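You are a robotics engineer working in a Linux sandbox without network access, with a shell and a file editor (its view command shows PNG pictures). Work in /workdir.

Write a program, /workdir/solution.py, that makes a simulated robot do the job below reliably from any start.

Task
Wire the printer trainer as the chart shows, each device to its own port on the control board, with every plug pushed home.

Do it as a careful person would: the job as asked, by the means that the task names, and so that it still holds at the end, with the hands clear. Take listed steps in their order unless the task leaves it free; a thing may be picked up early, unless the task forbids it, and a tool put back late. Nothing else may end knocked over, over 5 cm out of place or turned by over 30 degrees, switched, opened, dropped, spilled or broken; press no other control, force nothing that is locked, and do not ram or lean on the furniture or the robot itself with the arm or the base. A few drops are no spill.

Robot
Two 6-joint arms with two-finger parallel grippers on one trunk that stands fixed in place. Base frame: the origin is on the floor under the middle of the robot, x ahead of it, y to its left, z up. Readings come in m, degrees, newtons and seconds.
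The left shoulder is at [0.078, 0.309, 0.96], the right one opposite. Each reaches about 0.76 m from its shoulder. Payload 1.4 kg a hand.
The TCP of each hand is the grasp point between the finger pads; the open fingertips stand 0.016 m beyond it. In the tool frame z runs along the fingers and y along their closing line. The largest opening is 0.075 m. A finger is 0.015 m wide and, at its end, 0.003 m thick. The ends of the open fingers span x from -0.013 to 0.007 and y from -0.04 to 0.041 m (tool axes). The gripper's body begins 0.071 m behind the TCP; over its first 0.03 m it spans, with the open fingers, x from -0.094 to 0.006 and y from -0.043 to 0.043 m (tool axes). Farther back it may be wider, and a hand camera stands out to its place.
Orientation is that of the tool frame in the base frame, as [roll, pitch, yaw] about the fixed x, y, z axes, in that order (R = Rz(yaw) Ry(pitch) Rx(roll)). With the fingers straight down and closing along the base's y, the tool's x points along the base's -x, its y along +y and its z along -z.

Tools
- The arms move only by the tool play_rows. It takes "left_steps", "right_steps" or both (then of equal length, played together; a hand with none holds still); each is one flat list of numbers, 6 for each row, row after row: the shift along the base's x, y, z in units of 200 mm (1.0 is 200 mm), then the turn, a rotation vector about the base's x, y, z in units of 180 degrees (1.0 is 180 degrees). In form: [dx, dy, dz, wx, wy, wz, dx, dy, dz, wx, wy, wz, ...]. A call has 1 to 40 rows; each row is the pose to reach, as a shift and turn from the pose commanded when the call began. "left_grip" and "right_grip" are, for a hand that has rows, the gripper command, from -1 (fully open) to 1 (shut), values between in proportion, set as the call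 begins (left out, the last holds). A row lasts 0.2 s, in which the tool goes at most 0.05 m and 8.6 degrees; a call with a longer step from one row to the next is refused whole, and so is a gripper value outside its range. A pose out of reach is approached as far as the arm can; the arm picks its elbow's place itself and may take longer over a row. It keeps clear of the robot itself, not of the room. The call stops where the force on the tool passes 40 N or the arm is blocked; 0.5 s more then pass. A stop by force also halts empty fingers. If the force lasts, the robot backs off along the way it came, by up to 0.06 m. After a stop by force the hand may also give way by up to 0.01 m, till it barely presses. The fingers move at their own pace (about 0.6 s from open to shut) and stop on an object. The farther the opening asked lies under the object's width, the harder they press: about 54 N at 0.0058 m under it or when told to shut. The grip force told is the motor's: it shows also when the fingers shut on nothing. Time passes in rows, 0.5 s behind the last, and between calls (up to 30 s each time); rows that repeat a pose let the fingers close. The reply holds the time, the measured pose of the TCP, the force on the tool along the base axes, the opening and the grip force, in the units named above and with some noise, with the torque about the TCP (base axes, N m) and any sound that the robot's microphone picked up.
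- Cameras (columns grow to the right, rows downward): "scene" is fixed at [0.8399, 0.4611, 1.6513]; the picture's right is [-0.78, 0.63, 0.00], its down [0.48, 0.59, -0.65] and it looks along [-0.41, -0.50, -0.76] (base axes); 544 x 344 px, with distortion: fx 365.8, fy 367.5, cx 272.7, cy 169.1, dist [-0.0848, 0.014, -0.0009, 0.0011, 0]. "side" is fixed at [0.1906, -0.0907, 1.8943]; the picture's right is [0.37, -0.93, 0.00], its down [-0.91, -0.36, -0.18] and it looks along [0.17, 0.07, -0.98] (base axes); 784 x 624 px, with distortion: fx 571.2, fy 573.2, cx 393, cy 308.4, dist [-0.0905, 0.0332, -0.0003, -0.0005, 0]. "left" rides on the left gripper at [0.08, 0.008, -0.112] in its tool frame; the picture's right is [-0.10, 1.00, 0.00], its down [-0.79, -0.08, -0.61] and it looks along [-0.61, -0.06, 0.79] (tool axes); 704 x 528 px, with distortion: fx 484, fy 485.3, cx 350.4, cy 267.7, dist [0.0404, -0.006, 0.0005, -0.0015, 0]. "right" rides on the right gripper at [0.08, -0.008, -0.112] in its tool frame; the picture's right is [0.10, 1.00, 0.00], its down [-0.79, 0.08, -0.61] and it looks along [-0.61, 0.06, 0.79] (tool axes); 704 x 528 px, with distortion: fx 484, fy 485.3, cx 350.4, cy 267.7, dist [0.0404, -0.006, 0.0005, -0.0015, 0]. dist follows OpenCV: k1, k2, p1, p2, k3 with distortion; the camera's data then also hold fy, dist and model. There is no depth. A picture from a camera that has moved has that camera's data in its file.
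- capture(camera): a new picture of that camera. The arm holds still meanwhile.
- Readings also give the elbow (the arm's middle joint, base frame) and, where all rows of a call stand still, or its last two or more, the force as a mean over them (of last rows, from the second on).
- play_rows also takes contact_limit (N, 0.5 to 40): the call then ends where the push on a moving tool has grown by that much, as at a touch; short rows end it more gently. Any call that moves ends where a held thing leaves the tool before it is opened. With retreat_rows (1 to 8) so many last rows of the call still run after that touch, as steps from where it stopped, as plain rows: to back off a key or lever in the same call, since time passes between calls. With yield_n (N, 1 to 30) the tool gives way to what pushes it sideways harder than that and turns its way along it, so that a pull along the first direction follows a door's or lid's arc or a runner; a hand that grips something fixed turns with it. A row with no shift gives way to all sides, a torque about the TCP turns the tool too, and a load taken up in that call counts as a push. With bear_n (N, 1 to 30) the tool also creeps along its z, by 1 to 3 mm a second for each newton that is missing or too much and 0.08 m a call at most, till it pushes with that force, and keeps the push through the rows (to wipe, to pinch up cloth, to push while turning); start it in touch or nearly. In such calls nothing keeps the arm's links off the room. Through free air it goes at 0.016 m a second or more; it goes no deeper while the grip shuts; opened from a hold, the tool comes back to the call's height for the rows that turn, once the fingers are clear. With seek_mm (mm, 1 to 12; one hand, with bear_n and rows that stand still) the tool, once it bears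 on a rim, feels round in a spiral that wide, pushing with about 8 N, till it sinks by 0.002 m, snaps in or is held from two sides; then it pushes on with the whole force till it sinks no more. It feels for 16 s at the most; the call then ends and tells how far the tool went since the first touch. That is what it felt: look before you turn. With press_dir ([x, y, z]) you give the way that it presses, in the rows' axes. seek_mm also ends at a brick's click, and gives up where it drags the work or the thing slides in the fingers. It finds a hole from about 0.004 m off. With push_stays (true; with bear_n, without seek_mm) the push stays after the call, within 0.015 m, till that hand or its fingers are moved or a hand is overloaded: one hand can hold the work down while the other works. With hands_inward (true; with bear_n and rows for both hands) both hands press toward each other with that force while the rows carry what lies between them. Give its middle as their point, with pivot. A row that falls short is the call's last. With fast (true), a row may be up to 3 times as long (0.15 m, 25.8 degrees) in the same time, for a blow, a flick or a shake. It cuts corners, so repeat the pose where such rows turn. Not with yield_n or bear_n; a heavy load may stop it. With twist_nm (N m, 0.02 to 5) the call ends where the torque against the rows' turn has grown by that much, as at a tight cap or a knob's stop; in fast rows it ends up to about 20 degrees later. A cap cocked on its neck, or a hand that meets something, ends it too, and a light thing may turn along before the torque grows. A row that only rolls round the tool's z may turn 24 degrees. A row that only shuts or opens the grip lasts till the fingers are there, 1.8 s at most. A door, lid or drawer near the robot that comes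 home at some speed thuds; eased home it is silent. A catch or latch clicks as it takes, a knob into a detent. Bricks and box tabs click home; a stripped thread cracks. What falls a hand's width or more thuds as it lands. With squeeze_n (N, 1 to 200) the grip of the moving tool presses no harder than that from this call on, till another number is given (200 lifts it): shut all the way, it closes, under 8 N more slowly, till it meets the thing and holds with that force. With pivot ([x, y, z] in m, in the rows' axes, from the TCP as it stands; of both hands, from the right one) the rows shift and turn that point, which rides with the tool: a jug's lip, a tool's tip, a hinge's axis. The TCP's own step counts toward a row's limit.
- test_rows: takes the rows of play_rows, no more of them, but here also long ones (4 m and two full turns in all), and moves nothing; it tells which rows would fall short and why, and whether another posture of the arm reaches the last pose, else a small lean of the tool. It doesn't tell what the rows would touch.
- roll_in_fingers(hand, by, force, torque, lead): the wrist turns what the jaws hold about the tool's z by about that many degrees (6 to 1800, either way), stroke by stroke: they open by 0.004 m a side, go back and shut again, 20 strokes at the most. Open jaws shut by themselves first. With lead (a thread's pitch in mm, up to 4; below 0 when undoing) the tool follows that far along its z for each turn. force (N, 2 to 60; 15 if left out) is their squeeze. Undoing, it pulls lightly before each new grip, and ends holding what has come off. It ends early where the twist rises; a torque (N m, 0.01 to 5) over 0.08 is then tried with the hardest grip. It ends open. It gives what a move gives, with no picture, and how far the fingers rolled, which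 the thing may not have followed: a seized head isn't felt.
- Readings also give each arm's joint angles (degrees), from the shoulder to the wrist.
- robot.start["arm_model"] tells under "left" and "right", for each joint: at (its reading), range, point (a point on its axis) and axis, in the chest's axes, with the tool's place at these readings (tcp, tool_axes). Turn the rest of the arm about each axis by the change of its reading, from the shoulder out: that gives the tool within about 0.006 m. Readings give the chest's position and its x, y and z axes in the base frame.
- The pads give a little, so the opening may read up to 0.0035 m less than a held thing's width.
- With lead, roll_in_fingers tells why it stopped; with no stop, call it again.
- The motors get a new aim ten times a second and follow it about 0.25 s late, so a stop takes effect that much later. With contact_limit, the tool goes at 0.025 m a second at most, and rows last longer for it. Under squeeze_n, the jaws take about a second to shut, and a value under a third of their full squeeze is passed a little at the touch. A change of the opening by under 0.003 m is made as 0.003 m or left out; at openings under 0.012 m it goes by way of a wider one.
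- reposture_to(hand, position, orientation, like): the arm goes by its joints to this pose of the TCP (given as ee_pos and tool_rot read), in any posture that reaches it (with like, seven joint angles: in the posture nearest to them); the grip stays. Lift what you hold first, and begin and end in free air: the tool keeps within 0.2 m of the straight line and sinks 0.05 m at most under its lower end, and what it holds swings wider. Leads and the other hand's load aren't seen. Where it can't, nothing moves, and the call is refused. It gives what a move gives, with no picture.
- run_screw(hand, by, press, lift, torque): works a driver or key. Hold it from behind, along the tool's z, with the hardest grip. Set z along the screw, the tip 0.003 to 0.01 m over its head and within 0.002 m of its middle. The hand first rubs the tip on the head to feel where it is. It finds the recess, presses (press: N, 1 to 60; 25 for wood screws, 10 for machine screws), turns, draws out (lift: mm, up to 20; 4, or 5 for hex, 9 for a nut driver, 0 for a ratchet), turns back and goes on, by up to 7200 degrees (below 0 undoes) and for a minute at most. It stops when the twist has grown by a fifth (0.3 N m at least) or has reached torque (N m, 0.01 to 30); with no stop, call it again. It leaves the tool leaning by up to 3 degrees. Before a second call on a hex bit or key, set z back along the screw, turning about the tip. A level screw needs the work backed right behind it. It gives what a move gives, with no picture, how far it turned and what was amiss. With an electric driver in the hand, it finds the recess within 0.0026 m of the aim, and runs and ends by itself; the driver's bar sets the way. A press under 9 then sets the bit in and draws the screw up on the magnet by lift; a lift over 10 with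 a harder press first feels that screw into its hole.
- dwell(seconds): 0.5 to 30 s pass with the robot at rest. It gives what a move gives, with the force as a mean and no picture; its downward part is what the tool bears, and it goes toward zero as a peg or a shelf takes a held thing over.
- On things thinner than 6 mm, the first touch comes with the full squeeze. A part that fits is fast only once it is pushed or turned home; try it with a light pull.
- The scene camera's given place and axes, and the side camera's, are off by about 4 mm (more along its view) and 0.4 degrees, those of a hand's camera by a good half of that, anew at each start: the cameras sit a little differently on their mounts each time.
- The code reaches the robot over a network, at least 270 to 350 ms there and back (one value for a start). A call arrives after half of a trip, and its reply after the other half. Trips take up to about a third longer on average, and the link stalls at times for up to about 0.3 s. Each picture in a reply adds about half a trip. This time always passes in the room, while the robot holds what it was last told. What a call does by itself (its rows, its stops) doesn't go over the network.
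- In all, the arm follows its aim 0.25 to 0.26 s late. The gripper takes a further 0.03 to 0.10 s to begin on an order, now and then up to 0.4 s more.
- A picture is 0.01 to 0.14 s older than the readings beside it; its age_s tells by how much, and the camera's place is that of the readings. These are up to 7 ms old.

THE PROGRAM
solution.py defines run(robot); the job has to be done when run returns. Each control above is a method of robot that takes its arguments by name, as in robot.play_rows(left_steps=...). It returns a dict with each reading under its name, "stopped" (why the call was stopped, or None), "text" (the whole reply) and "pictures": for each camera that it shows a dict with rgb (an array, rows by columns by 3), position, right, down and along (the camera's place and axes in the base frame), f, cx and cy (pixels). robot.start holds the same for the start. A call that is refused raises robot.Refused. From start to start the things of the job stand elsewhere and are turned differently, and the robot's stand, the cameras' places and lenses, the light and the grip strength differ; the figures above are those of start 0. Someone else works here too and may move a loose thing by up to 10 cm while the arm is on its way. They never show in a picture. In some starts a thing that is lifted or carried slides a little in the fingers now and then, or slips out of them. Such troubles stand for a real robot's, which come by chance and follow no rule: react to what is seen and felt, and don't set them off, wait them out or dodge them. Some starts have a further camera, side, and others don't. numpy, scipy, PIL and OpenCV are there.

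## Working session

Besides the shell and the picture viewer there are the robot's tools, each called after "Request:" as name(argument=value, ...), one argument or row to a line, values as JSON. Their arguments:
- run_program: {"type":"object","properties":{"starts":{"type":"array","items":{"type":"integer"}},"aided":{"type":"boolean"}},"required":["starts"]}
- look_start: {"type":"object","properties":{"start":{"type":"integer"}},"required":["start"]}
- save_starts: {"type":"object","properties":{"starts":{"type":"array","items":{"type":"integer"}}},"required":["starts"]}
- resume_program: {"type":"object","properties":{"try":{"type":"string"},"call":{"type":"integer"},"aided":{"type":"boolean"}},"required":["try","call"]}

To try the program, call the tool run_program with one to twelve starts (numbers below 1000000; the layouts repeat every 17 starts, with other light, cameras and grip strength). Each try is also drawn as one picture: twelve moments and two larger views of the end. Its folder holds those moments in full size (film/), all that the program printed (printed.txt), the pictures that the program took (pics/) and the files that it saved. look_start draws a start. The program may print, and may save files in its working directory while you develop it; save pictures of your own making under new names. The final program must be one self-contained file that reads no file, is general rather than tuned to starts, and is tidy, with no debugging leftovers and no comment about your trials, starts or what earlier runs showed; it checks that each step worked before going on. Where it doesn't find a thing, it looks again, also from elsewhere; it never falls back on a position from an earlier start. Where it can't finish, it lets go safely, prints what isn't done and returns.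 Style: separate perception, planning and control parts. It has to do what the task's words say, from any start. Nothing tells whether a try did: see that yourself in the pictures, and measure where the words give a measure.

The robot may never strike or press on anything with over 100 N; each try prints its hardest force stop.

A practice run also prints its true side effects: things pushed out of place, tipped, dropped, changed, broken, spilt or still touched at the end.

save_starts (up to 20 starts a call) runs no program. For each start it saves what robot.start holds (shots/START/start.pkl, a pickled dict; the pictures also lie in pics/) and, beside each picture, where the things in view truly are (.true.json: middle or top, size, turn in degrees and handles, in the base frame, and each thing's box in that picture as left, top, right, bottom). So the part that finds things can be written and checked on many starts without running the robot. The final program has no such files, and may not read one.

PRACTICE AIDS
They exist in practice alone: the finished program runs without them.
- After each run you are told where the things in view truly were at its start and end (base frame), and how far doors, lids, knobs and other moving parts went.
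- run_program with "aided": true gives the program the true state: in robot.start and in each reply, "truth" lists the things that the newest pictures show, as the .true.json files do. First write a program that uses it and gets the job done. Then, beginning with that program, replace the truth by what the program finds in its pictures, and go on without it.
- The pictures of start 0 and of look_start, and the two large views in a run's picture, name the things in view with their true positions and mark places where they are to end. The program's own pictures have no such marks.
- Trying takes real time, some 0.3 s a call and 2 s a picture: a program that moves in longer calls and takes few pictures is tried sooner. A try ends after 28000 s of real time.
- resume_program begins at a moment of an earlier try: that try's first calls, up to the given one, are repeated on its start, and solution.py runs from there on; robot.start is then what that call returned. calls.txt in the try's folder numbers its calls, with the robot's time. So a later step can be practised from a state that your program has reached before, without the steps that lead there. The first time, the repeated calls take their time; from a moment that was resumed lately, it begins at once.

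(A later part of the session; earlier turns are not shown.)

Request:
run_program(
  starts=[80,81,82,83,84,85,86,87,88,89,90,91],
  aided=false,
)

```text
start 80: the program ran to its end; ended at 3755 s after 1604 calls; force stops 2, the hardest at 40 N; side effects: none; picture: runs/041_start80/film.png
truly, at the start (base frame, m): black lead middle [0.253, 0.133, 0.743]; black plug middle [0.256, 0.034, 0.746], turned -166.0 degrees; black plug middle [0.295, 0.044, 0.746], turned -166.0 degrees; black lead middle [0.295, -0.541, 0.743]; black plug middle [0.289, -0.442, 0.746], turned -8.0 degrees; black plug middle [0.329, -0.448, 0.746], turned -8.0 degrees; black lead middle [0.372, 0.192, 0.744]; black plug middle [0.327, 0.102, 0.746], turned 164.0 degrees; black plug middle [0.352, 0.101, 0.746], turned 153.0 degrees; black lead middle [0.402, -0.578, 0.743]; black plug middle [0.385, -0.481, 0.746], turned -1.0 degrees; black plug middle [0.425, -0.482, 0.746], turned -1.0 degrees; yellow lead middle [0.428, 0.18, 0.744]; yellow plug middle [0.417, 0.086, 0.746], turned -173.0 degrees; yellow plug middle [0.452, 0.082, 0.746], turned -175.0 degrees; blue lead middle [0.521, -0.553, 0.743]
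truly, at the end (base frame, m): black lead middle [0.414, -0.192, 0.793]; black plug middle [0.433, -0.299, 0.778], turned 1.0 degrees; black plug middle [0.354, -0.11, 0.784], turned 178.0 degrees; black lead middle [0.402, -0.054, 0.795]; black plug middle [0.354, -0.15, 0.784], turned 179.0 degrees; black plug middle [0.433, -0.025, 0.778], turned -180.0 degrees; black lead middle [0.425, -0.067, 0.795]; black plug middle [0.433, -0.135, 0.778], turned -180.0 degrees; black plug middle [0.355, -0.07, 0.785], turned 178.0 degrees; black lead middle [0.396, -0.142, 0.79]; black plug middle [0.354, -0.19, 0.784], turned 179.0 degrees; black plug middle [0.433, -0.19, 0.778], turned 179.0 degrees; yellow lead middle [0.424, -0.268, 0.851]; yellow plug middle [0.355, -0.23, 0.784], turned 180.0 degrees; yellow plug middle [0.433, -0.355, 0.778], turned -1.0 degrees; blue lead middle [0.4, -0.158, 0.803]
The plug in port X is home.
Trying again, as the right arm was stopped.
Trying again, as the plug does not sit well in the fingers.
The plug in port X is home.
The plug in X MOTOR is home.
Trying again, as the plug does not sit well in the fingers.
Trying again, as the plug does not sit well in the fingers.
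Trying again, as the fingers did not close on the plug.
The plug in port Y is home.
Trying again, as the right arm was stopped.
The plug in port Y is home.
The plug in Y MOTOR is home.
The plug in port E is home.
The plug in port E is home.
The plug in EXTRUDER is home.
The plug in port Z is home.
The plug in Z MOTOR is home.
The plug in port STOP is home.
The plug in port STOP is home.
The plug in port STOP is home.
The plug in END STOP is home.
The plug in port FAN is home.
The plug in FAN is home.
Trying again, as this hand cannot get the plug to its socket.
The plug in port HEAT is home.
The plug in HEATER is home.
All plugs are home.

start 81: the program ran to its end; ended at 3688 s after 1652 calls; force stops 1, the hardest at 40 N; side effects: none; picture: runs/041_start81/film.png
truly, at the start (base frame, m): black lead middle [0.233, 0.129, 0.743]; black plug middle [0.229, 0.03, 0.746], turned -171.0 degrees; black plug middle [0.268, 0.037, 0.746], turned -171.0 degrees; black lead middle [0.223, -0.573, 0.743]; black plug middle [0.252, -0.478, 0.746], turned -29.0 degrees; black plug middle [0.287, -0.497, 0.746], turned -29.0 degrees; black lead middle [0.395, 0.127, 0.743]; black plug middle [0.344, 0.043, 0.746], turned 161.0 degrees; black plug middle [0.381, 0.029, 0.746], turned 161.0 degrees; black lead middle [0.407, -0.584, 0.743]; black plug middle [0.388, -0.487, 0.746], turned -1.0 degrees; black plug middle [0.428, -0.487, 0.746], turned -1.0 degrees; yellow lead middle [0.459, 0.153, 0.743]; yellow plug middle [0.431, 0.059, 0.746], turned 175.0 degrees; yellow plug middle [0.471, 0.055, 0.746], turned 175.0 degrees; blue lead middle [0.526, -0.612, 0.743]
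truly, at the end (base frame, m): black lead middle [0.417, -0.112, 0.789]; black plug middle [0.433, -0.185, 0.778], turned 179.0 degrees; black plug middle [0.354, -0.119, 0.785], turned 180.0 degrees; black lead middle [0.387, -0.111, 0.791]; black plug middle [0.353, -0.2, 0.784], turned -180.0 degrees; black plug middle [0.433, -0.075, 0.778], turned 1.0 degrees; black lead middle [0.387, -0.271, 0.779]; black plug middle [0.433, -0.35, 0.778], turned 0.0 degrees; black plug middle [0.354, -0.16, 0.784], turned 180.0 degrees; black lead middle [0.386, -0.186, 0.789]; black plug middle [0.354, -0.239, 0.784], turned 180.0 degrees; black plug middle [0.433, -0.24, 0.778], turned 179.0 degrees; yellow lead middle [0.419, -0.364, 0.782]; yellow plug middle [0.354, -0.28, 0.784], turned 2.0 degrees; yellow plug middle [0.433, -0.404, 0.778], turned 0.0 degrees; blue lead middle [0.373, -0.209, 0.815]
The plug in port X is home.
Trying again, as the right arm was stopped.
The plug in port X is home.
Trying again, as the fingers did not close on the plug.
Trying again, as this hand cannot get the plug to its socket.
The plug in X MOTOR is home.
The plug in port Y is home.
The plug in Y MOTOR is home.
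The plug in port E is home.
The plug in EXTRUDER is home.
The plug in port Z is home.
Trying again, as the right arm is held back.
Trying again, as the plug has turned away.
Trying again, as the plug does not sit well in the fingers.
The plug in port Z is home.
Trying again, as this hand cannot get the plug to its socket.
Trying again, as the plug does not sit well in the fingers.
Trying again, as the right arm was stopped.
The plug in Z MOTOR is home.
The plug in port STOP is home.
The plug in END STOP is home.
The plug in port FAN is home.
The plug in FAN is home.
Trying again, as this hand cannot get the plug to its socket.
The plug in port HEAT is home.
The plug in HEATER is home.
All plugs are home.

start 82: the program ran to its end; ended at 4366 s after 1992 calls; force stops 3, the hardest at 40 N; side effects: none; picture: runs/041_start82/film.png
truly, at the start (base frame, m): black lead middle [0.257, 0.302, 0.743]; black plug middle [0.251, 0.203, 0.746], turned -172.0 degrees; black plug middle [0.29, 0.209, 0.746], turned -172.0 degrees; black lead middle [0.257, -0.431, 0.743]; black plug middle [0.288, -0.337, 0.746], turned -29.0 degrees; black plug middle [0.323, -0.356, 0.746], turned -29.0 degrees; black lead middle [0.328, 0.256, 0.743]; black plug middle [0.33, 0.157, 0.746], turned -167.0 degrees; black plug middle [0.369, 0.166, 0.746], turned -167.0 degrees; black lead middle [0.409, -0.467, 0.743]; black plug middle [0.383, -0.369, 0.746], turned 7.0 degrees; black plug middle [0.407, -0.372, 0.746], turned 16.0 degrees; yellow lead middle [0.456, 0.253, 0.743]; yellow plug middle [0.421, 0.161, 0.746], turned 171.0 degrees; yellow plug middle [0.461, 0.155, 0.746], turned 171.0 degrees; blue lead middle [0.478, -0.453, 0.743]
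truly, at the end (base frame, m): black lead middle [0.421, -0.1, 0.791]; black plug middle [0.354, -0.011, 0.784], turned 1.0 degrees; black plug middle [0.433, -0.2, 0.778], turned 180.0 degrees; black lead middle [0.434, -0.096, 0.793]; black plug middle [0.433, -0.09, 0.778], turned -180.0 degrees; black plug middle [0.355, -0.09, 0.784], turned 179.0 degrees; black lead middle [0.362, -0.03, 0.789]; black plug middle [0.354, 0.03, 0.784], turned 1.0 degrees; black plug middle [0.433, -0.035, 0.778], turned 2.0 degrees; black lead middle [0.364, 0.036, 0.794]; black plug middle [0.433, 0.074, 0.778], turned 0.0 degrees; black plug middle [0.355, -0.05, 0.784], turned 180.0 degrees; yellow lead middle [0.431, -0.166, 0.788]; yellow plug middle [0.433, -0.255, 0.778], turned -1.0 degrees; yellow plug middle [0.354, -0.13, 0.784], turned 3.0 degrees; blue lead middle [0.401, -0.083, 0.795]
The plug in port X is home.
The plug in X MOTOR is home.
The plug in port Y is home.
The plug in Y MOTOR is home.
The plug in port E is home.
The plug in EXTRUDER is home.
The plug in port Z is home.
The plug in Z MOTOR is home.
Trying again, as this hand cannot get the plug to its socket.
The plug in port STOP is home.
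The plug in END STOP is home.
The plug in port FAN is home.
The plug in port FAN is home.
The plug in port FAN is home.
Trying again, as the plug is too deep in the fingers.
Trying again, as the plug is too deep in the fingers.
The plug in port FAN is home.
The plug in port FAN is home.
Trying again, as the fingers did not close on the plug.
Trying again, as the fingers did not close on the plug.
The plug in port FAN is home.
The plug in port FAN is home.
Trying again, as this hand cannot get the plug to its socket.
The plug in port FAN is home.
Trying again, as the plug does not sit well in the fingers.
The plug in FAN is home.
Trying again, as the fingers did not close on the plug.
Trying again, as this hand cannot get the plug to its socket.
The plug in port HEAT is home.
The plug in HEATER is home.
All plugs are home.

start 83: the program ran to its end; ended at 3462 s after 1535 calls; force stops 1, the hardest at 40 N; side effects: none; picture: runs/041_start83/film.png
truly, at the start (base frame, m): black lead middle [0.328, 0.194, 0.743]; black plug middle [0.294, 0.099, 0.746], turned 171.0 degrees; black plug middle [0.332, 0.098, 0.746], turned 173.0 degrees; black lead middle [0.28, -0.498, 0.743]; black plug middle [0.287, -0.399, 0.746], turned -16.0 degrees; black plug middle [0.325, -0.41, 0.746], turned -16.0 degrees; black lead middle [0.394, 0.258, 0.743]; black plug middle [0.393, 0.163, 0.746], turned -169.0 degrees; black plug middle [0.414, 0.162, 0.746], turned -176.0 degrees; black lead middle [0.457, -0.468, 0.743]; black plug middle [0.425, -0.374, 0.746], turned 7.0 degrees; black plug middle [0.465, -0.369, 0.746], turned 7.0 degrees; yellow lead middle [0.489, 0.182, 0.743]; yellow plug middle [0.474, 0.087, 0.746], turned -175.0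 degrees; yellow plug middle [0.513, 0.084, 0.746], turned -177.0 degrees; blue lead middle [0.532, -0.479, 0.743]
truly, at the end (base frame, m): black lead middle [0.487, -0.03, 0.8]; black plug middle [0.483, -0.085, 0.778], turned -179.0 degrees; black plug middle [0.404, -0.02, 0.784], turned 179.0 degrees; black lead middle [0.485, -0.142, 0.809]; black plug middle [0.404, -0.06, 0.784], turned 179.0 degrees; black plug middle [0.483, -0.25, 0.778], turned -179.0 degrees; black lead middle [0.411, -0.054, 0.793]; black plug middle [0.404, -0.1, 0.784], turned 1.0 degrees; black plug middle [0.483, 0.025, 0.778], turned -1.0 degrees; black lead middle [0.468, -0.115, 0.783]; black plug middle [0.483, -0.14, 0.778], turned -180.0 degrees; black plug middle [0.403, -0.14, 0.784], turned 179.0 degrees; yellow lead middle [0.453, -0.223, 0.788]; yellow plug middle [0.404, -0.18, 0.784], turned -180.0 degrees; blue lead middle [0.42, -0.108, 0.817]; blue plug middle [0.404, -0.22, 0.784], turned 179.0 degrees
Trying again, as the plug is tipped too far to be seen well.
The plug in port X is home.
Trying again, as the right arm was stopped.
The plug in X MOTOR is home.
The plug in port Z is home.
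Trying again, as this hand cannot get the plug to its socket.
Trying again, as the plug does not sit well in the fingers.
The plug in Z MOTOR is home.
The plug in port E is home.
The plug in EXTRUDER is home.
The plug in port Y is home.
The plug in Y MOTOR is home.
Trying again, as the plug is tipped too far to be seen well.
Trying again, as this hand cannot get the plug to its socket.
Trying again, as the plug is tipped too far to be seen well.
The plug in port STOP is home.
The plug in END STOP is home.
The plug in port FAN is home.
The plug in FAN is home.
The plug in port HEAT is home.
The plug in HEATER is home.
All plugs are home.

start 84: the program ran to its end; ended at 10174 s after 3112 calls; force stops 1, the hardest at 40 N; side effects: lead y a on the floor; lead y b on the floor; picture: runs/041_start84/film.png
truly, at the start (base frame, m): black lead middle [0.419, 0.299, 0.743]; black plug middle [0.35, 0.231, 0.746], turned 148.0 degrees; black plug middle [0.385, 0.205, 0.746], turned 151.0 degrees; black lead middle [0.374, -0.419, 0.743]; black plug middle [0.388, -0.321, 0.746], turned -20.0 degrees; black plug middle [0.426, -0.334, 0.746], turned -20.0 degrees; black lead middle [0.342, 0.244, 0.743]; black plug middle [0.32, 0.148, 0.746], turned 179.0 degrees; black plug middle [0.36, 0.147, 0.746], turned 178.0 degrees; black lead middle [0.499, -0.451, 0.743]; black plug middle [0.485, -0.353, 0.746], turned -3.0 degrees; black plug middle [0.525, -0.355, 0.746], turned -3.0 degrees; yellow lead middle [0.48, 0.298, 0.744]; yellow plug middle [0.467, 0.201, 0.746], turned -176.0 degrees; yellow plug middle [0.496, 0.201, 0.746], turned -180.0 degrees; blue lead middle [0.619, -0.462, 0.743]
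truly, at the end (base frame, m): black lead middle [0.496, -0.139, 0.808]; black plug middle [0.533, -0.2, 0.778], turned 0.0 degrees; black plug middle [0.454, -0.011, 0.785], turned 0.0 degrees; black lead middle [0.221, 0.193, 0.015]; black plug middle [0.241, 0.225, 0.006], turned -106.0 degrees; black plug middle [0.302, 0.126, 0.008], turned -107.0 degrees; black lead middle [0.459, -0.112, 0.784]; black plug middle [0.533, -0.09, 0.778], turned 179.0 degrees; black plug middle [0.454, -0.09, 0.784], turned -179.0 degrees; black lead middle [0.531, -0.013, 0.813]; black plug middle [0.454, -0.05, 0.784], turned 178.0 degrees; black plug middle [0.533, 0.075, 0.778], turned 0.0 degrees; yellow lead middle [0.481, 0.297, 0.743]; yellow plug middle [0.467, 0.201, 0.746], turned -178.0 degrees; yellow plug middle [0.49, 0.201, 0.746], turned 175.0 degrees; blue lead middle [0.619, -0.462, 0.743]
rying again, as no loose black plug was found.
Trying again, as no loose black plug was found.
Trying again, as no loose black plug was found.
Trying again, as no loose black plug was found.
Trying again, as no loose black plug was found.
Trying again, as no loose black plug was found.
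Trying again, as no loose black plug was found.
Trying again, as no loose black plug was found.
Trying again, as no loose black plug was found.
Trying again, as no loose black plug was found.
Trying again, as no loose black plug was found.
Trying again, as no loose black plug was found.
Trying again, as no loose black plug was found.
Trying again, as no loose black plug was found.
Trying again, as no loose black plug was found.
Trying again, as no loose black plug was found.
Trying again, as no loose black plug was found.
Trying again, as no loose black plug was found.
Trying again, as no loose black plug was found.
Trying again, as no loose black plug was found.
Trying again, as no loose black plug was found.
Trying again, as no loose black plug was found.
Trying again, as no loose black plug was found.
Trying again, as no loose black plug was found.
Trying again, as no loose black plug was found.
Trying again, as no loose black plug was found.
Trying again, as no loose black plug was found.
Trying again, as no loose black plug was found.
Trying again, as no loose black plug was found.
Trying again, as no loose black plug was found.
Trying again, as no loose black plug was found.
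Trying again, as no loose black plug was found.
Trying again, as no loose black plug was found.
Trying again, as no loose black plug was found.
Trying again, as no loose black plug was found.
Trying again, as no loose black plug was found.
Trying again, as no loose black plug was found.
Trying again, as no loose black plug was found.
Trying again, as no loose black plug was found.
Trying again, as no loose black plug was found.
Trying again, as no loose black plug was found.
Trying again, as no loose black plug was found.
Trying again, as no loose black plug was found.
Trying again, as no loose black plug was found.
Trying again, as no loose black plug was found.
Trying again, as no loose black plug was found.
Trying again, as no loose black plug was found.
Trying again, as no loose black plug was found.
Trying again, as no loose black plug was found.
Trying again, as no loose black plug was found.
Not done: no plug is home in port X, X MOTOR, port STOP, END STOP, port FAN, FAN, port HEAT, HEATER.

start 85: the program ran to its end; ended at 4158 s after 1837 calls; force stops 3, the hardest at 40 N; side effects: none; picture: runs/041_start85/film.png
truly, at the start (base frame, m): black lead middle [0.337, 0.077, 0.743]; black plug middle [0.322, -0.02, 0.746], turned -177.0 degrees; black plug middle [0.362, -0.018, 0.746], turned -177.0 degrees; black lead middle [0.347, -0.504, 0.743]; black plug middle [0.368, -0.407, 0.746], turned -23.0 degrees; black plug middle [0.405, -0.423, 0.746], turned -23.0 degrees; black lead middle [0.469, 0.168, 0.743]; black plug middle [0.435, 0.076, 0.746], turned 171.0 degrees; black plug middle [0.474, 0.069, 0.746], turned 171.0 degrees; black lead middle [0.491, -0.567, 0.744]; black plug middle [0.472, -0.47, 0.746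], turned 0.0 degrees; black plug middle [0.512, -0.47, 0.746], turned 0.0 degrees; yellow lead middle [0.568, 0.162, 0.743]; yellow plug middle [0.515, 0.079, 0.746], turned 159.0 degrees; yellow plug middle [0.552, 0.065, 0.746], turned 159.0 degrees; blue lead middle [0.535, -0.504, 0.743]
truly, at the end (base frame, m): black lead middle [0.523, -0.156, 0.799]; black plug middle [0.454, -0.19, 0.784], turned 1.0 degrees; black plug middle [0.533, -0.19, 0.778], turned 179.0 degrees; black lead middle [0.524, -0.176, 0.81]; black plug middle [0.454, -0.11, 0.784], turned 179.0 degrees; black plug middle [0.533, -0.3, 0.778], turned -179.0 degrees; black lead middle [0.533, -0.096, 0.784]; black plug middle [0.454, -0.07, 0.784], turned 180.0 degrees; black plug middle [0.533, -0.135, 0.778], turned -180.0 degrees; black lead middle [0.532, -0.084, 0.799]; black plug middle [0.454, -0.15, 0.784], turned 179.0 degrees; black plug middle [0.533, -0.025, 0.778], turned 179.0 degrees; yellow lead middle [0.46, -0.281, 0.785]; yellow plug middle [0.533, -0.355, 0.778], turned 179.0 degrees; yellow plug middle [0.454, -0.23, 0.784], turned 0.0 degrees; blue lead middle [0.5, -0.182, 0.799]
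Trying again, as a pose is out of reach.
Trying again, as this hand cannot get the plug to its socket.
Trying again, as a pose is out of reach.
The plug in port X is home.
The plug in X MOTOR is home.
The plug in port E is home.
The plug in EXTRUDER is home.
The plug in port Z is home.
Trying again, as this hand cannot get the plug to its socket.
Trying again, as a pose is out of reach.
The plug in Z MOTOR is home.
The plug in port Y is home.
The plug in Y MOTOR is home.
Trying again, as this hand cannot get the plug to its socket.
Trying again, as the plug is tipped too far to be seen well.
Trying again, as the plug could not be gauged.
The plug in port STOP is home.
The plug in END STOP is home.
Trying again, as the plug does not sit well in the fingers.
The plug in port FAN is home.
The plug in port FAN is home.
Trying again, as the plug is tipped too far to be seen well.
Trying again, as the plug does not sit well in the fingers.
The plug in FAN is home.
Trying again, as the fingers did not close on the plug.
Trying again, as this hand cannot get the plug to its socket.
The plug in port HEAT is home.
The plug in HEATER is home.
The plug in port E is home.
All plugs are home.

start 86: the program ran to its end; ended at 2998 s after 1360 calls; force stops 2, the hardest at 40 N; side effects: none; picture: runs/041_start86/film.png
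truly, at the start (base frame, m): black lead middle [0.338, 0.299, 0.743]; black plug middle [0.32, 0.202, 0.746], turned -179.0 degrees; black plug middle [0.36, 0.203, 0.746], turned -179.0 degrees; black lead middle [0.392, -0.315, 0.744]; black plug middle [0.334, -0.232, 0.746], turned 24.0 degrees; black plug middle [0.371, -0.22, 0.746], turned 25.0 degrees; black lead middle [0.475, 0.341, 0.743]; black plug middle [0.439, 0.249, 0.746], turned 171.0 degrees; black plug middle [0.479, 0.243, 0.746], turned 171.0 degrees; black lead middle [0.461, -0.313, 0.744]; black plug middle [0.465, -0.214, 0.746], turned -13.0 degrees; black plug middle [0.504, -0.223, 0.746], turned -14.0 degrees; yellow lead middle [0.545, 0.345, 0.743]; yellow plug middle [0.518, 0.251, 0.746], turned 176.0 degrees; yellow plug middle [0.558, 0.248, 0.746], turned 176.0 degrees; blue lead middle [0.543, -0.365, 0.743]
truly, at the end (base frame, m): black lead middle [0.522, 0.009, 0.783]; black plug middle [0.454, 0.09, 0.784], turned 2.0 degrees; black plug middle [0.533, -0.1, 0.778], turned 180.0 degrees; black lead middle [0.535, 0.083, 0.811]; black plug middle [0.533, 0.175, 0.778], turned -180.0 degrees; black plug middle [0.453, 0.05, 0.784], turned -180.0 degrees; black lead middle [0.469, 0.069, 0.788]; black plug middle [0.454, 0.13, 0.784], turned 1.0 degrees; black plug middle [0.533, 0.065, 0.778], turned 1.0 degrees; black lead middle [0.495, -0.004, 0.785]; black plug middle [0.454, 0.01, 0.784], turned 179.0 degrees; black plug middle [0.533, 0.01, 0.778], turned -179.0 degrees; yellow lead middle [0.512, -0.097, 0.798]; yellow plug middle [0.454, -0.03, 0.784], turned 1.0 degrees; yellow plug middle [0.533, -0.155, 0.778], turned 179.0 degrees; blue lead middle [0.523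, 0.012, 0.834]
The plug in port X is home.
The plug in X MOTOR is home.
The plug in port Y is home.
The plug in Y MOTOR is home.
The plug in port E is home.
Trying again, as this hand cannot get the plug to its socket.
Trying again, as the plug has turned away.
The plug in EXTRUDER is home.
The plug in port Z is home.
Trying again, as there is no wall to tip the plug against.
Trying again, as there is no wall to tip the plug against.
Trying again, as this hand cannot get the plug to its socket.
The plug in Z MOTOR is home.
Trying again, as this hand cannot get the plug to its socket.
The plug in port STOP is home.
The plug in END STOP is home.
The plug in port FAN is home.
The plug in FAN is home.
Trying again, as this hand cannot get the plug to its socket.
The plug in port HEAT is home.
The plug in HEATER is home.
All plugs are home.

start 87: the program ran to its end; ended at 3813 s after 1672 calls; force stops 0; side effects: none; picture: runs/041_start87/film.png
truly, at the start (base frame, m): black lead middle [0.285, 0.134, 0.743]; black plug middle [0.261, 0.038, 0.746], turned 178.0 degrees; black plug middle [0.301, 0.036, 0.746], turned 178.0 degrees; black lead middle [0.303, -0.628, 0.744]; black plug middle [0.293, -0.53, 0.746], turned -7.0 degrees; black plug middle [0.333, -0.532, 0.746], turned -7.0 degrees; black lead middle [0.387, 0.15, 0.744]; black plug middle [0.346, 0.06, 0.746], turned 166.0 degrees; black plug middle [0.382, 0.051, 0.746], turned 168.0 degrees; black lead middle [0.292, -0.573, 0.743]; black plug middle [0.274, -0.476, 0.746], turned -1.0 degrees; black plug middle [0.314, -0.476, 0.746], turned -1.0 degrees; yellow lead middle [0.433, 0.14, 0.744]; yellow plug middle [0.43, 0.04, 0.746], turned -172.0 degrees; yellow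 plug middle [0.469, 0.05, 0.746], turned -171.0 degrees; blue lead middle [0.463, -0.626, 0.743]
truly, at the end (base frame, m): black lead middle [0.41, -0.275, 0.78]; black plug middle [0.354, -0.239, 0.784], turned 0.0 degrees; black plug middle [0.433, -0.24, 0.778], turned -180.0 degrees; black lead middle [0.378, -0.113, 0.793]; black plug middle [0.354, -0.2, 0.784], turned 179.0 degrees; black plug middle [0.434, -0.075, 0.778], turned -1.0 degrees; black lead middle [0.429, -0.159, 0.792]; black plug middle [0.433, -0.185, 0.778], turned 0.0 degrees; black plug middle [0.354, -0.12, 0.784], turned 179.0 degrees; black lead middle [0.431, -0.238, 0.817]; black plug middle [0.354, -0.16, 0.784], turned 180.0 degrees; black plug middle [0.433, -0.35, 0.778], turned -179.0 degrees; yellow lead middle [0.435, -0.32, 0.814]; yellow plug middle [0.354, -0.28, 0.784], turned 179.0 degrees; yellow plug middle [0.433, -0.405, 0.778], turned 1.0 degrees; blue lead middle [0.368, -0.21, 0.808]
The plug in port X is home.
Trying again, as the right arm was stopped.
The plug in X MOTOR is home.
Trying again, as the right arm was stopped.
The plug in port E is home.
The plug in EXTRUDER is home.
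The plug in port Z is home.
Trying again, as the plug is too deep in the fingers.
The plug in Z MOTOR is home.
The plug in port Y is home.
The plug in Y MOTOR is home.
Trying again, as the plug keeps shifting.
The plug in port STOP is home.
Trying again, as this hand cannot get the plug to its socket.
Trying again, as the plug is tipped too far to be seen well.
The plug in port STOP is home.
The plug in END STOP is home.
The plug in port FAN is home.
The plug in port FAN is home.
The plug in port FAN is home.
The plug in FAN is home.
Trying again, as the plug has turned away.
Trying again, as the plug is not where it was seen.
Trying again, as a pose is out of reach.
Trying again, as the plug has turned away.
The plug in port HEAT is home.
The plug in HEATER is home.
All plugs are home.

start 88: the program ran to its end; ended at 10457 s after 3481 calls; force stops 1, the hardest at 40 N; side effects: none; picture: runs/041_start88/film.png
truly, at the start (base frame, m): black lead middle [0.325, 0.096, 0.745]; black plug middle [0.244, 0.041, 0.746], turned 139.0 degrees; black plug middle [0.274, 0.01, 0.746], turned 140.0 degrees; black lead middle [0.381, -0.656, 0.743]; black plug middle [0.356, -0.561, 0.746], turned 3.0 degrees; black plug middle [0.392, -0.558, 0.746], turned 5.0 degrees; black lead middle [0.352, 0.151, 0.744]; black plug middle [0.347, 0.054, 0.746], turned -169.0 degrees; black plug middle [0.389, 0.058, 0.747], turned -168.0 degrees; black lead middle [0.317, -0.562, 0.743]; black plug middle [0.323, -0.463, 0.746], turned -15.0 degrees; black plug middle [0.362, -0.474, 0.746], turned -15.0 degrees; yellow lead middle [0.431, 0.086, 0.743]; yellow plug middle [0.423, -0.013, 0.746], turned -173.0 degrees; yellow plug middle [0.463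, -0.007, 0.746], turned -173.0 degrees; blue lead middle [0.51, -0.604, 0.743]
truly, at the end (base frame, m): black lead middle [0.422, -0.132, 0.782]; black plug middle [0.433, -0.185, 0.778], turned 2.0 degrees; black plug middle [0.354, -0.12, 0.784], turned 180.0 degrees; black lead middle [0.412, -0.26, 0.792]; black plug middle [0.445, -0.277, 0.766], turned 172.0 degrees; black plug middle [0.354, -0.24, 0.784], turned -180.0 degrees; black lead middle [0.44, -0.269, 0.781]; black plug middle [0.433, -0.24, 0.778], turned -178.0 degrees; black plug middle [0.405, -0.317, 0.766], turned 141.0 degrees; black lead middle [0.36, -0.102, 0.79]; black plug middle [0.432, -0.075, 0.778], turned 180.0 degrees; black plug middle [0.354, -0.2, 0.784], turned 179.0 degrees; yellow lead middle [0.432, -0.34, 0.798]; yellow plug middle [0.354, -0.28, 0.784], turned 2.0 degrees; yellow plug middle [0.433, -0.405, 0.778], turned 1.0 degrees; blue lead middle [0.413, -0.202, 0.791]
plug was found.
Trying again, as no loose black plug was found.
Trying again, as no loose black plug was found.
Trying again, as no loose black plug was found.
Trying again, as no loose black plug was found.
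Trying again, as no loose black plug was found.
Trying again, as no loose black plug was found.
Trying again, as no loose black plug was found.
Trying again, as no loose black plug was found.
The plug in port Z is home.
The plug in port Z is home.
The plug in port Z is home.
The plug in port Z is home.
Trying again, as the fingers did not close on the plug.
Trying again, as the right arm was stopped.
The plug in port Z is home.
The plug in Z MOTOR is home.
Trying again, as the plug is too deep in the fingers.
Trying again, as the fingers did not close on the plug.
The plug in port Y is home.
The plug in Y MOTOR is home.
Trying again, as the fingers did not close on the plug.
The plug in port E is home.
The plug in port E is home.
Trying again, as the fingers did not close on the plug.
Trying again, as the right arm was stopped.
The plug in Z MOTOR is home.
The plug in EXTRUDER is home.
Trying again, as no loose black plug was found.
Trying again, as no loose black plug was found.
Trying again, as the plug is not where it was seen.
Trying again, as no hand can get at the plug.
Trying again, as no loose black plug was found.
Trying again, as the plug is not where it was seen.
Trying again, as the plug has turned away.
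Trying again, as no loose black plug was found.
Trying again, as the plug is not where it was seen.
Trying again, as no loose black plug was found.
Trying again, as the fingers did not close on the plug.
Trying again, as no loose black plug was found.
Trying again, as no loose black plug was found.
Trying again, as no loose black plug was found.
Trying again, as the plug is not where it was seen.
Trying again, as no loose black plug was found.
Trying again, as no hand can get at the plug.
Trying again, as no loose black plug was found.
Trying again, as no loose black plug was found.
Trying again, as no loose black plug was found.
Trying again, as no hand can get at the plug.
Trying again, as no loose black plug was found.
Trying again, as no loose black plug was found.
Trying again, as the right arm was stopped.
Trying again, as the right arm was stopped.
Trying again, as no hand can get at the plug.
Trying again, as no loose black plug was found.
Trying again, as no loose black plug was found.
Not done: no plug is home in port Y, Y MOTOR.

start 89: the program ran to its end; ended at 2671 s after 1227 calls; force stops 1, the hardest at 40 N; side effects: none; picture: runs/041_start89/film.png
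truly, at the start (base frame, m): black lead middle [0.287, 0.069, 0.743]; black plug middle [0.297, -0.029, 0.746], turned -162.0 degrees; black plug middle [0.336, -0.016, 0.746], turned -162.0 degrees; black lead middle [0.404, -0.57, 0.743]; black plug middle [0.345, -0.491, 0.746], turned 25.0 degrees; black plug middle [0.381, -0.474, 0.746], turned 25.0 degrees; black lead middle [0.36, 0.148, 0.743]; black plug middle [0.367, 0.05, 0.746], turned -164.0 degrees; black plug middle [0.406, 0.06, 0.746], turned -164.0 degrees; black lead middle [0.472, -0.567, 0.743]; black plug middle [0.435, -0.475, 0.746], turned 10.0 degrees; black plug middle [0.474, -0.468, 0.746], turned 10.0 degrees; yellow lead middle [0.454, 0.145, 0.743]; yellow plug middle [0.471, 0.048, 0.746], turned -158.0 degrees; yellow plug middle [0.508, 0.063, 0.746], turned -158.0 degrees; blue lead middle [0.557, -0.557, 0.743]
truly, at the end (base frame, m): black lead middle [0.473, -0.118, 0.799]; black plug middle [0.483, -0.185, 0.778], turned -179.0 degrees; black plug middle [0.404, -0.12, 0.784], turned 178.0 degrees; black lead middle [0.467, -0.268, 0.799]; black plug middle [0.404, -0.161, 0.784], turned 179.0 degrees; black plug middle [0.483, -0.35, 0.778], turned 1.0 degrees; black lead middle [0.482, -0.148, 0.817]; black plug middle [0.404, -0.2, 0.784], turned 1.0 degrees; black plug middle [0.483, -0.075, 0.778], turned 178.0 degrees; black lead middle [0.484, -0.248, 0.793]; black plug middle [0.483, -0.24, 0.778], turned 179.0 degrees; black plug middle [0.404, -0.24, 0.784], turned 1.0 degrees; yellow lead middle [0.427, -0.371, 0.785]; yellow plug middle [0.403, -0.28, 0.784], turned 0.0 degrees; yellow plug middle [0.483, -0.405, 0.778], turned 0.0 degrees; blue lead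 middle [0.424, -0.208, 0.823]
Trying again, as the plug is tipped too far to be seen well.
The plug in port X is home.
The plug in X MOTOR is home.
The plug in port Z is home.
The plug in Z MOTOR is home.
The plug in port E is home.
The plug in EXTRUDER is home.
The plug in port Y is home.
The plug in Y MOTOR is not home.
The plug in Y MOTOR is home.
The plug in port STOP is home.
The plug in END STOP is home.
The plug in port FAN is home.
The plug in FAN is home.
Trying again, as the plug is tipped too far to be seen well.
Trying again, as the plug is too deep in the fingers.
The plug in port HEAT is home.
The plug in HEATER is home.
All plugs are home.

start 90: the program ran to its end; ended at 10119 s after 2773 calls; force stops 2, the hardest at 40 N; side effects: lead x b on the floor; picture: runs/041_start90/film.png
truly, at the start (base frame, m): black lead middle [0.362, 0.26, 0.743]; black plug middle [0.347, 0.162, 0.746], turned -176.0 degrees; black plug middle [0.387, 0.165, 0.746], turned -176.0 degrees; black lead middle [0.418, -0.485, 0.744]; black plug middle [0.371, -0.398, 0.746], turned 19.0 degrees; black plug middle [0.404, -0.386, 0.746], turned 15.0 degrees; black lead middle [0.393, 0.183, 0.744]; black plug middle [0.394, 0.085, 0.746], turned -167.0 degrees; black plug middle [0.433, 0.092, 0.746], turned -167.0 degrees; black lead middle [0.467, -0.477, 0.744]; black plug middle [0.472, -0.375, 0.746], turned -10.0 degrees; black plug middle [0.509, -0.391, 0.746], turned -10.0 degrees; yellow lead middle [0.488, 0.172, 0.743]; yellow plug middle [0.516, 0.078, 0.746], turned -152.0 degrees; yellow plug middle [0.552, 0.097, 0.746], turned -152.0 degrees; blue lead middle [0.573, -0.483, 0.743]
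truly, at the end (base frame, m): black lead middle [0.231, -0.005, 0.035]; black plug middle [0.218, 0.002, 0.053], turned 108.0 degrees; black plug middle [0.249, 0.116, 0.009], turned 177.0 degrees; black lead middle [0.51, -0.037, 0.806]; black plug middle [0.454, -0.1, 0.784], turned -180.0 degrees; black plug middle [0.533, 0.025, 0.778], turned 0.0 degrees; black lead middle [0.506, -0.063, 0.838]; black plug middle [0.532, -0.085, 0.778], turned 1.0 degrees; black plug middle [0.454, -0.02, 0.785], turned 1.0 degrees; black lead middle [0.489, -0.09, 0.794]; black plug middle [0.454, -0.14, 0.784], turned 178.0 degrees; black plug middle [0.533, -0.14, 0.778], turned 179.0 degrees; yellow lead middle [0.508, 0.179, 0.743]; yellow plug middle [0.543, 0.087, 0.746], turned -150.0 degrees; yellow plug middle [0.562, 0.101, 0.746], turned -158.0 degrees; blue lead middle [0.573, -0.483, 0.743]
rying again, as no loose black plug was found.
Trying again, as no loose black plug was found.
Trying again, as no loose black plug was found.
Trying again, as no loose black plug was found.
Trying again, as no loose black plug was found.
Trying again, as no loose black plug was found.
Trying again, as no loose black plug was found.
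Trying again, as no loose black plug was found.
Trying again, as no loose black plug was found.
Trying again, as no loose black plug was found.
Trying again, as no loose black plug was found.
Trying again, as no loose black plug was found.
Trying again, as no loose black plug was found.
Trying again, as no loose black plug was found.
Trying again, as no loose black plug was found.
Trying again, as no loose black plug was found.
Trying again, as no loose black plug was found.
Trying again, as no loose black plug was found.
Trying again, as no loose black plug was found.
Trying again, as no loose black plug was found.
Trying again, as no loose black plug was found.
Trying again, as no loose black plug was found.
Trying again, as no loose black plug was found.
Trying again, as no loose black plug was found.
Trying again, as no loose black plug was found.
Trying again, as no loose black plug was found.
Trying again, as no loose black plug was found.
Trying again, as no loose black plug was found.
Trying again, as no loose black plug was found.
Trying again, as no loose black plug was found.
Trying again, as no loose black plug was found.
Trying again, as no loose black plug was found.
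Trying again, as no loose black plug was found.
Trying again, as no loose black plug was found.
Trying again, as no loose black plug was found.
Trying again, as no loose black plug was found.
Trying again, as no loose black plug was found.
Trying again, as no loose black plug was found.
Trying again, as no loose black plug was found.
Trying again, as no loose black plug was found.
Trying again, as no loose black plug was found.
Trying again, as no loose black plug was found.
Trying again, as no loose black plug was found.
Trying again, as no loose black plug was found.
Trying again, as no loose black plug was found.
Trying again, as no loose black plug was found.
Trying again, as no loose black plug was found.
Trying again, as no loose black plug was found.
Trying again, as no loose black plug was found.
Trying again, as no loose black plug was found.
Not done: no plug is home in port Y, Y MOTOR, port STOP, END STOP, port FAN, FAN, port HEAT, HEATER.

start 91: the program ran to its end; ended at 10130 s after 4060 calls; force stops 6, the hardest at 181 N; side effects: lead x b on the floor; picture: runs/041_start91/film.png
truly, at the start (base frame, m): black lead middle [0.24, 0.237, 0.743]; black plug middle [0.251, 0.139, 0.746], turned -162.0 degrees; black plug middle [0.289, 0.152, 0.746], turned -162.0 degrees; black lead middle [0.272, -0.455, 0.743]; black plug middle [0.28, -0.356, 0.746], turned -16.0 degrees; black plug middle [0.318, -0.367, 0.746], turned -16.0 degrees; black lead middle [0.401, 0.3, 0.743]; black plug middle [0.343, 0.224, 0.746], turned 156.0 degrees; black plug middle [0.375, 0.203, 0.746], turned 156.0 degrees; black lead middle [0.403, -0.466, 0.743]; black plug middle [0.363, -0.375, 0.746], turned 13.0 degrees; black plug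 middle [0.402, -0.367, 0.746], turned 13.0 degrees; yellow lead middle [0.441, 0.315, 0.745]; yellow plug middle [0.455, 0.217, 0.746], turned -164.0 degrees; yellow plug middle [0.471, 0.226, 0.746], turned -173.0 degrees; blue lead middle [0.558, -0.472, 0.743]
truly, at the end (base frame, m): black lead middle [0.19, 0.122, 0.059]; black plug middle [0.166, 0.139, 0.064], turned 124.0 degrees; black plug middle [0.291, 0.08, 0.01], turned 85.0 degrees; black lead middle [0.383, -0.07, 0.791]; black plug middle [0.354, -0.09, 0.784], turned 180.0 degrees; black plug middle [0.433, -0.09, 0.779], turned 179.0 degrees; black lead middle [0.423, -0.242, 0.768]; black plug middle [0.399, -0.222, 0.764], turned 129.0 degrees; black plug middle [0.509, -0.288, 0.758], turned 75.0 degrees; black lead middle [0.462, -0.375, 0.759]; black plug middle [0.479, -0.371, 0.746], turned 44.0 degrees; black plug middle [0.477, -0.385, 0.765], turned 56.0 degrees; yellow lead middle [0.432, 0.312, 0.743]; yellow plug middle [0.454, 0.217, 0.746], turned -157.0 degrees; yellow plug middle [0.472, 0.226, 0.746], turned -168.0 degrees; blue lead middle [0.564, -0.466, 0.743]
me.
Trying again, as the plug has slipped out.
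Trying again, as the plug is not where it was seen.
The plug in port X is home.
The plug in port X is home.
The plug in port X is home.
Trying again, as the left arm was stopped.
Trying again, as the plug met no ground.
The plug in port X is home.
The plug in port X is home.
Trying again, as no loose black plug was found.
Trying again, as no loose black plug was found.
Trying again, as no loose black plug was found.
Trying again, as no loose black plug was found.
Trying again, as no loose black plug was found.
Trying again, as no loose black plug was found.
Trying again, as no loose black plug was found.
Trying again, as no loose black plug was found.
Trying again, as no loose black plug was found.
Trying again, as no loose black plug was found.
Trying again, as no loose black plug was found.
The plug in port X is home.
Trying again, as no loose black plug was found.
Trying again, as no loose black plug was found.
The plug in port X is home.
Trying again, as no loose black plug was found.
Trying again, as no loose black plug was found.
Trying again, as no loose black plug was found.
Trying again, as no loose black plug was found.
Trying again, as no loose black plug was found.
Trying again, as no loose black plug was found.
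Trying again, as the fingers did not close on the plug.
Trying again, as the fingers did not close on the plug.
Trying again, as the plug is not where it was seen.
Trying again, as the plug could not be gauged.
Trying again, as the right arm was stopped.
Trying again, as the plug has slipped out.
Trying again, as the right arm was stopped.
Trying again, as the plug does not sit well in the fingers.
Trying again, as the plug has turned away.
Trying again, as the plug has turned away.
Trying again, as the fingers did not close on the plug.
Trying again, as the plug is not where it was seen.
Trying again, as the fingers did not close on the plug.
Trying again, as this hand cannot get the plug to its socket.
Trying again, as the plug keeps shifting.
Trying again, as the fingers did not close on the plug.
Trying again, as the plug does not sit well in the fingers.
Trying again, as the right arm was stopped.
The plug in port X is home.
The plug in port Y is home.
Trying again, as there is no wall to tip the plug against.
Trying again, as the plug has slipped out.
Not done: no plug is home in port X, X MOTOR, port Y, Y MOTOR, port Z, Z MOTOR, port STOP, END STOP, port FAN, FAN, port HEAT, HEATER.
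```

```bash
cd /workdir; ls; wc -l src/*.py solution.py; cat src/*.py | cmp - solution.py && echo same; ls runs/041_start91 runs/041_start84 | head -40
```

```text
data
dev
pics
runs
shots
solution.py
src
start0
   429 src/a_models.py
   282 src/b_views.py
   475 src/c_plugs.py
    93 src/d_cables.py
   555 src/e_planning.py
   233 src/f_control.py
   701 src/g_task.py
  2768 solution.py
  5536 total
same
runs/041_start84:
calls.txt
film
film.png
pics
printed.txt
solution.py

runs/041_start91:
calls.txt
film
film.png
pics
printed.txt
solution.py
```

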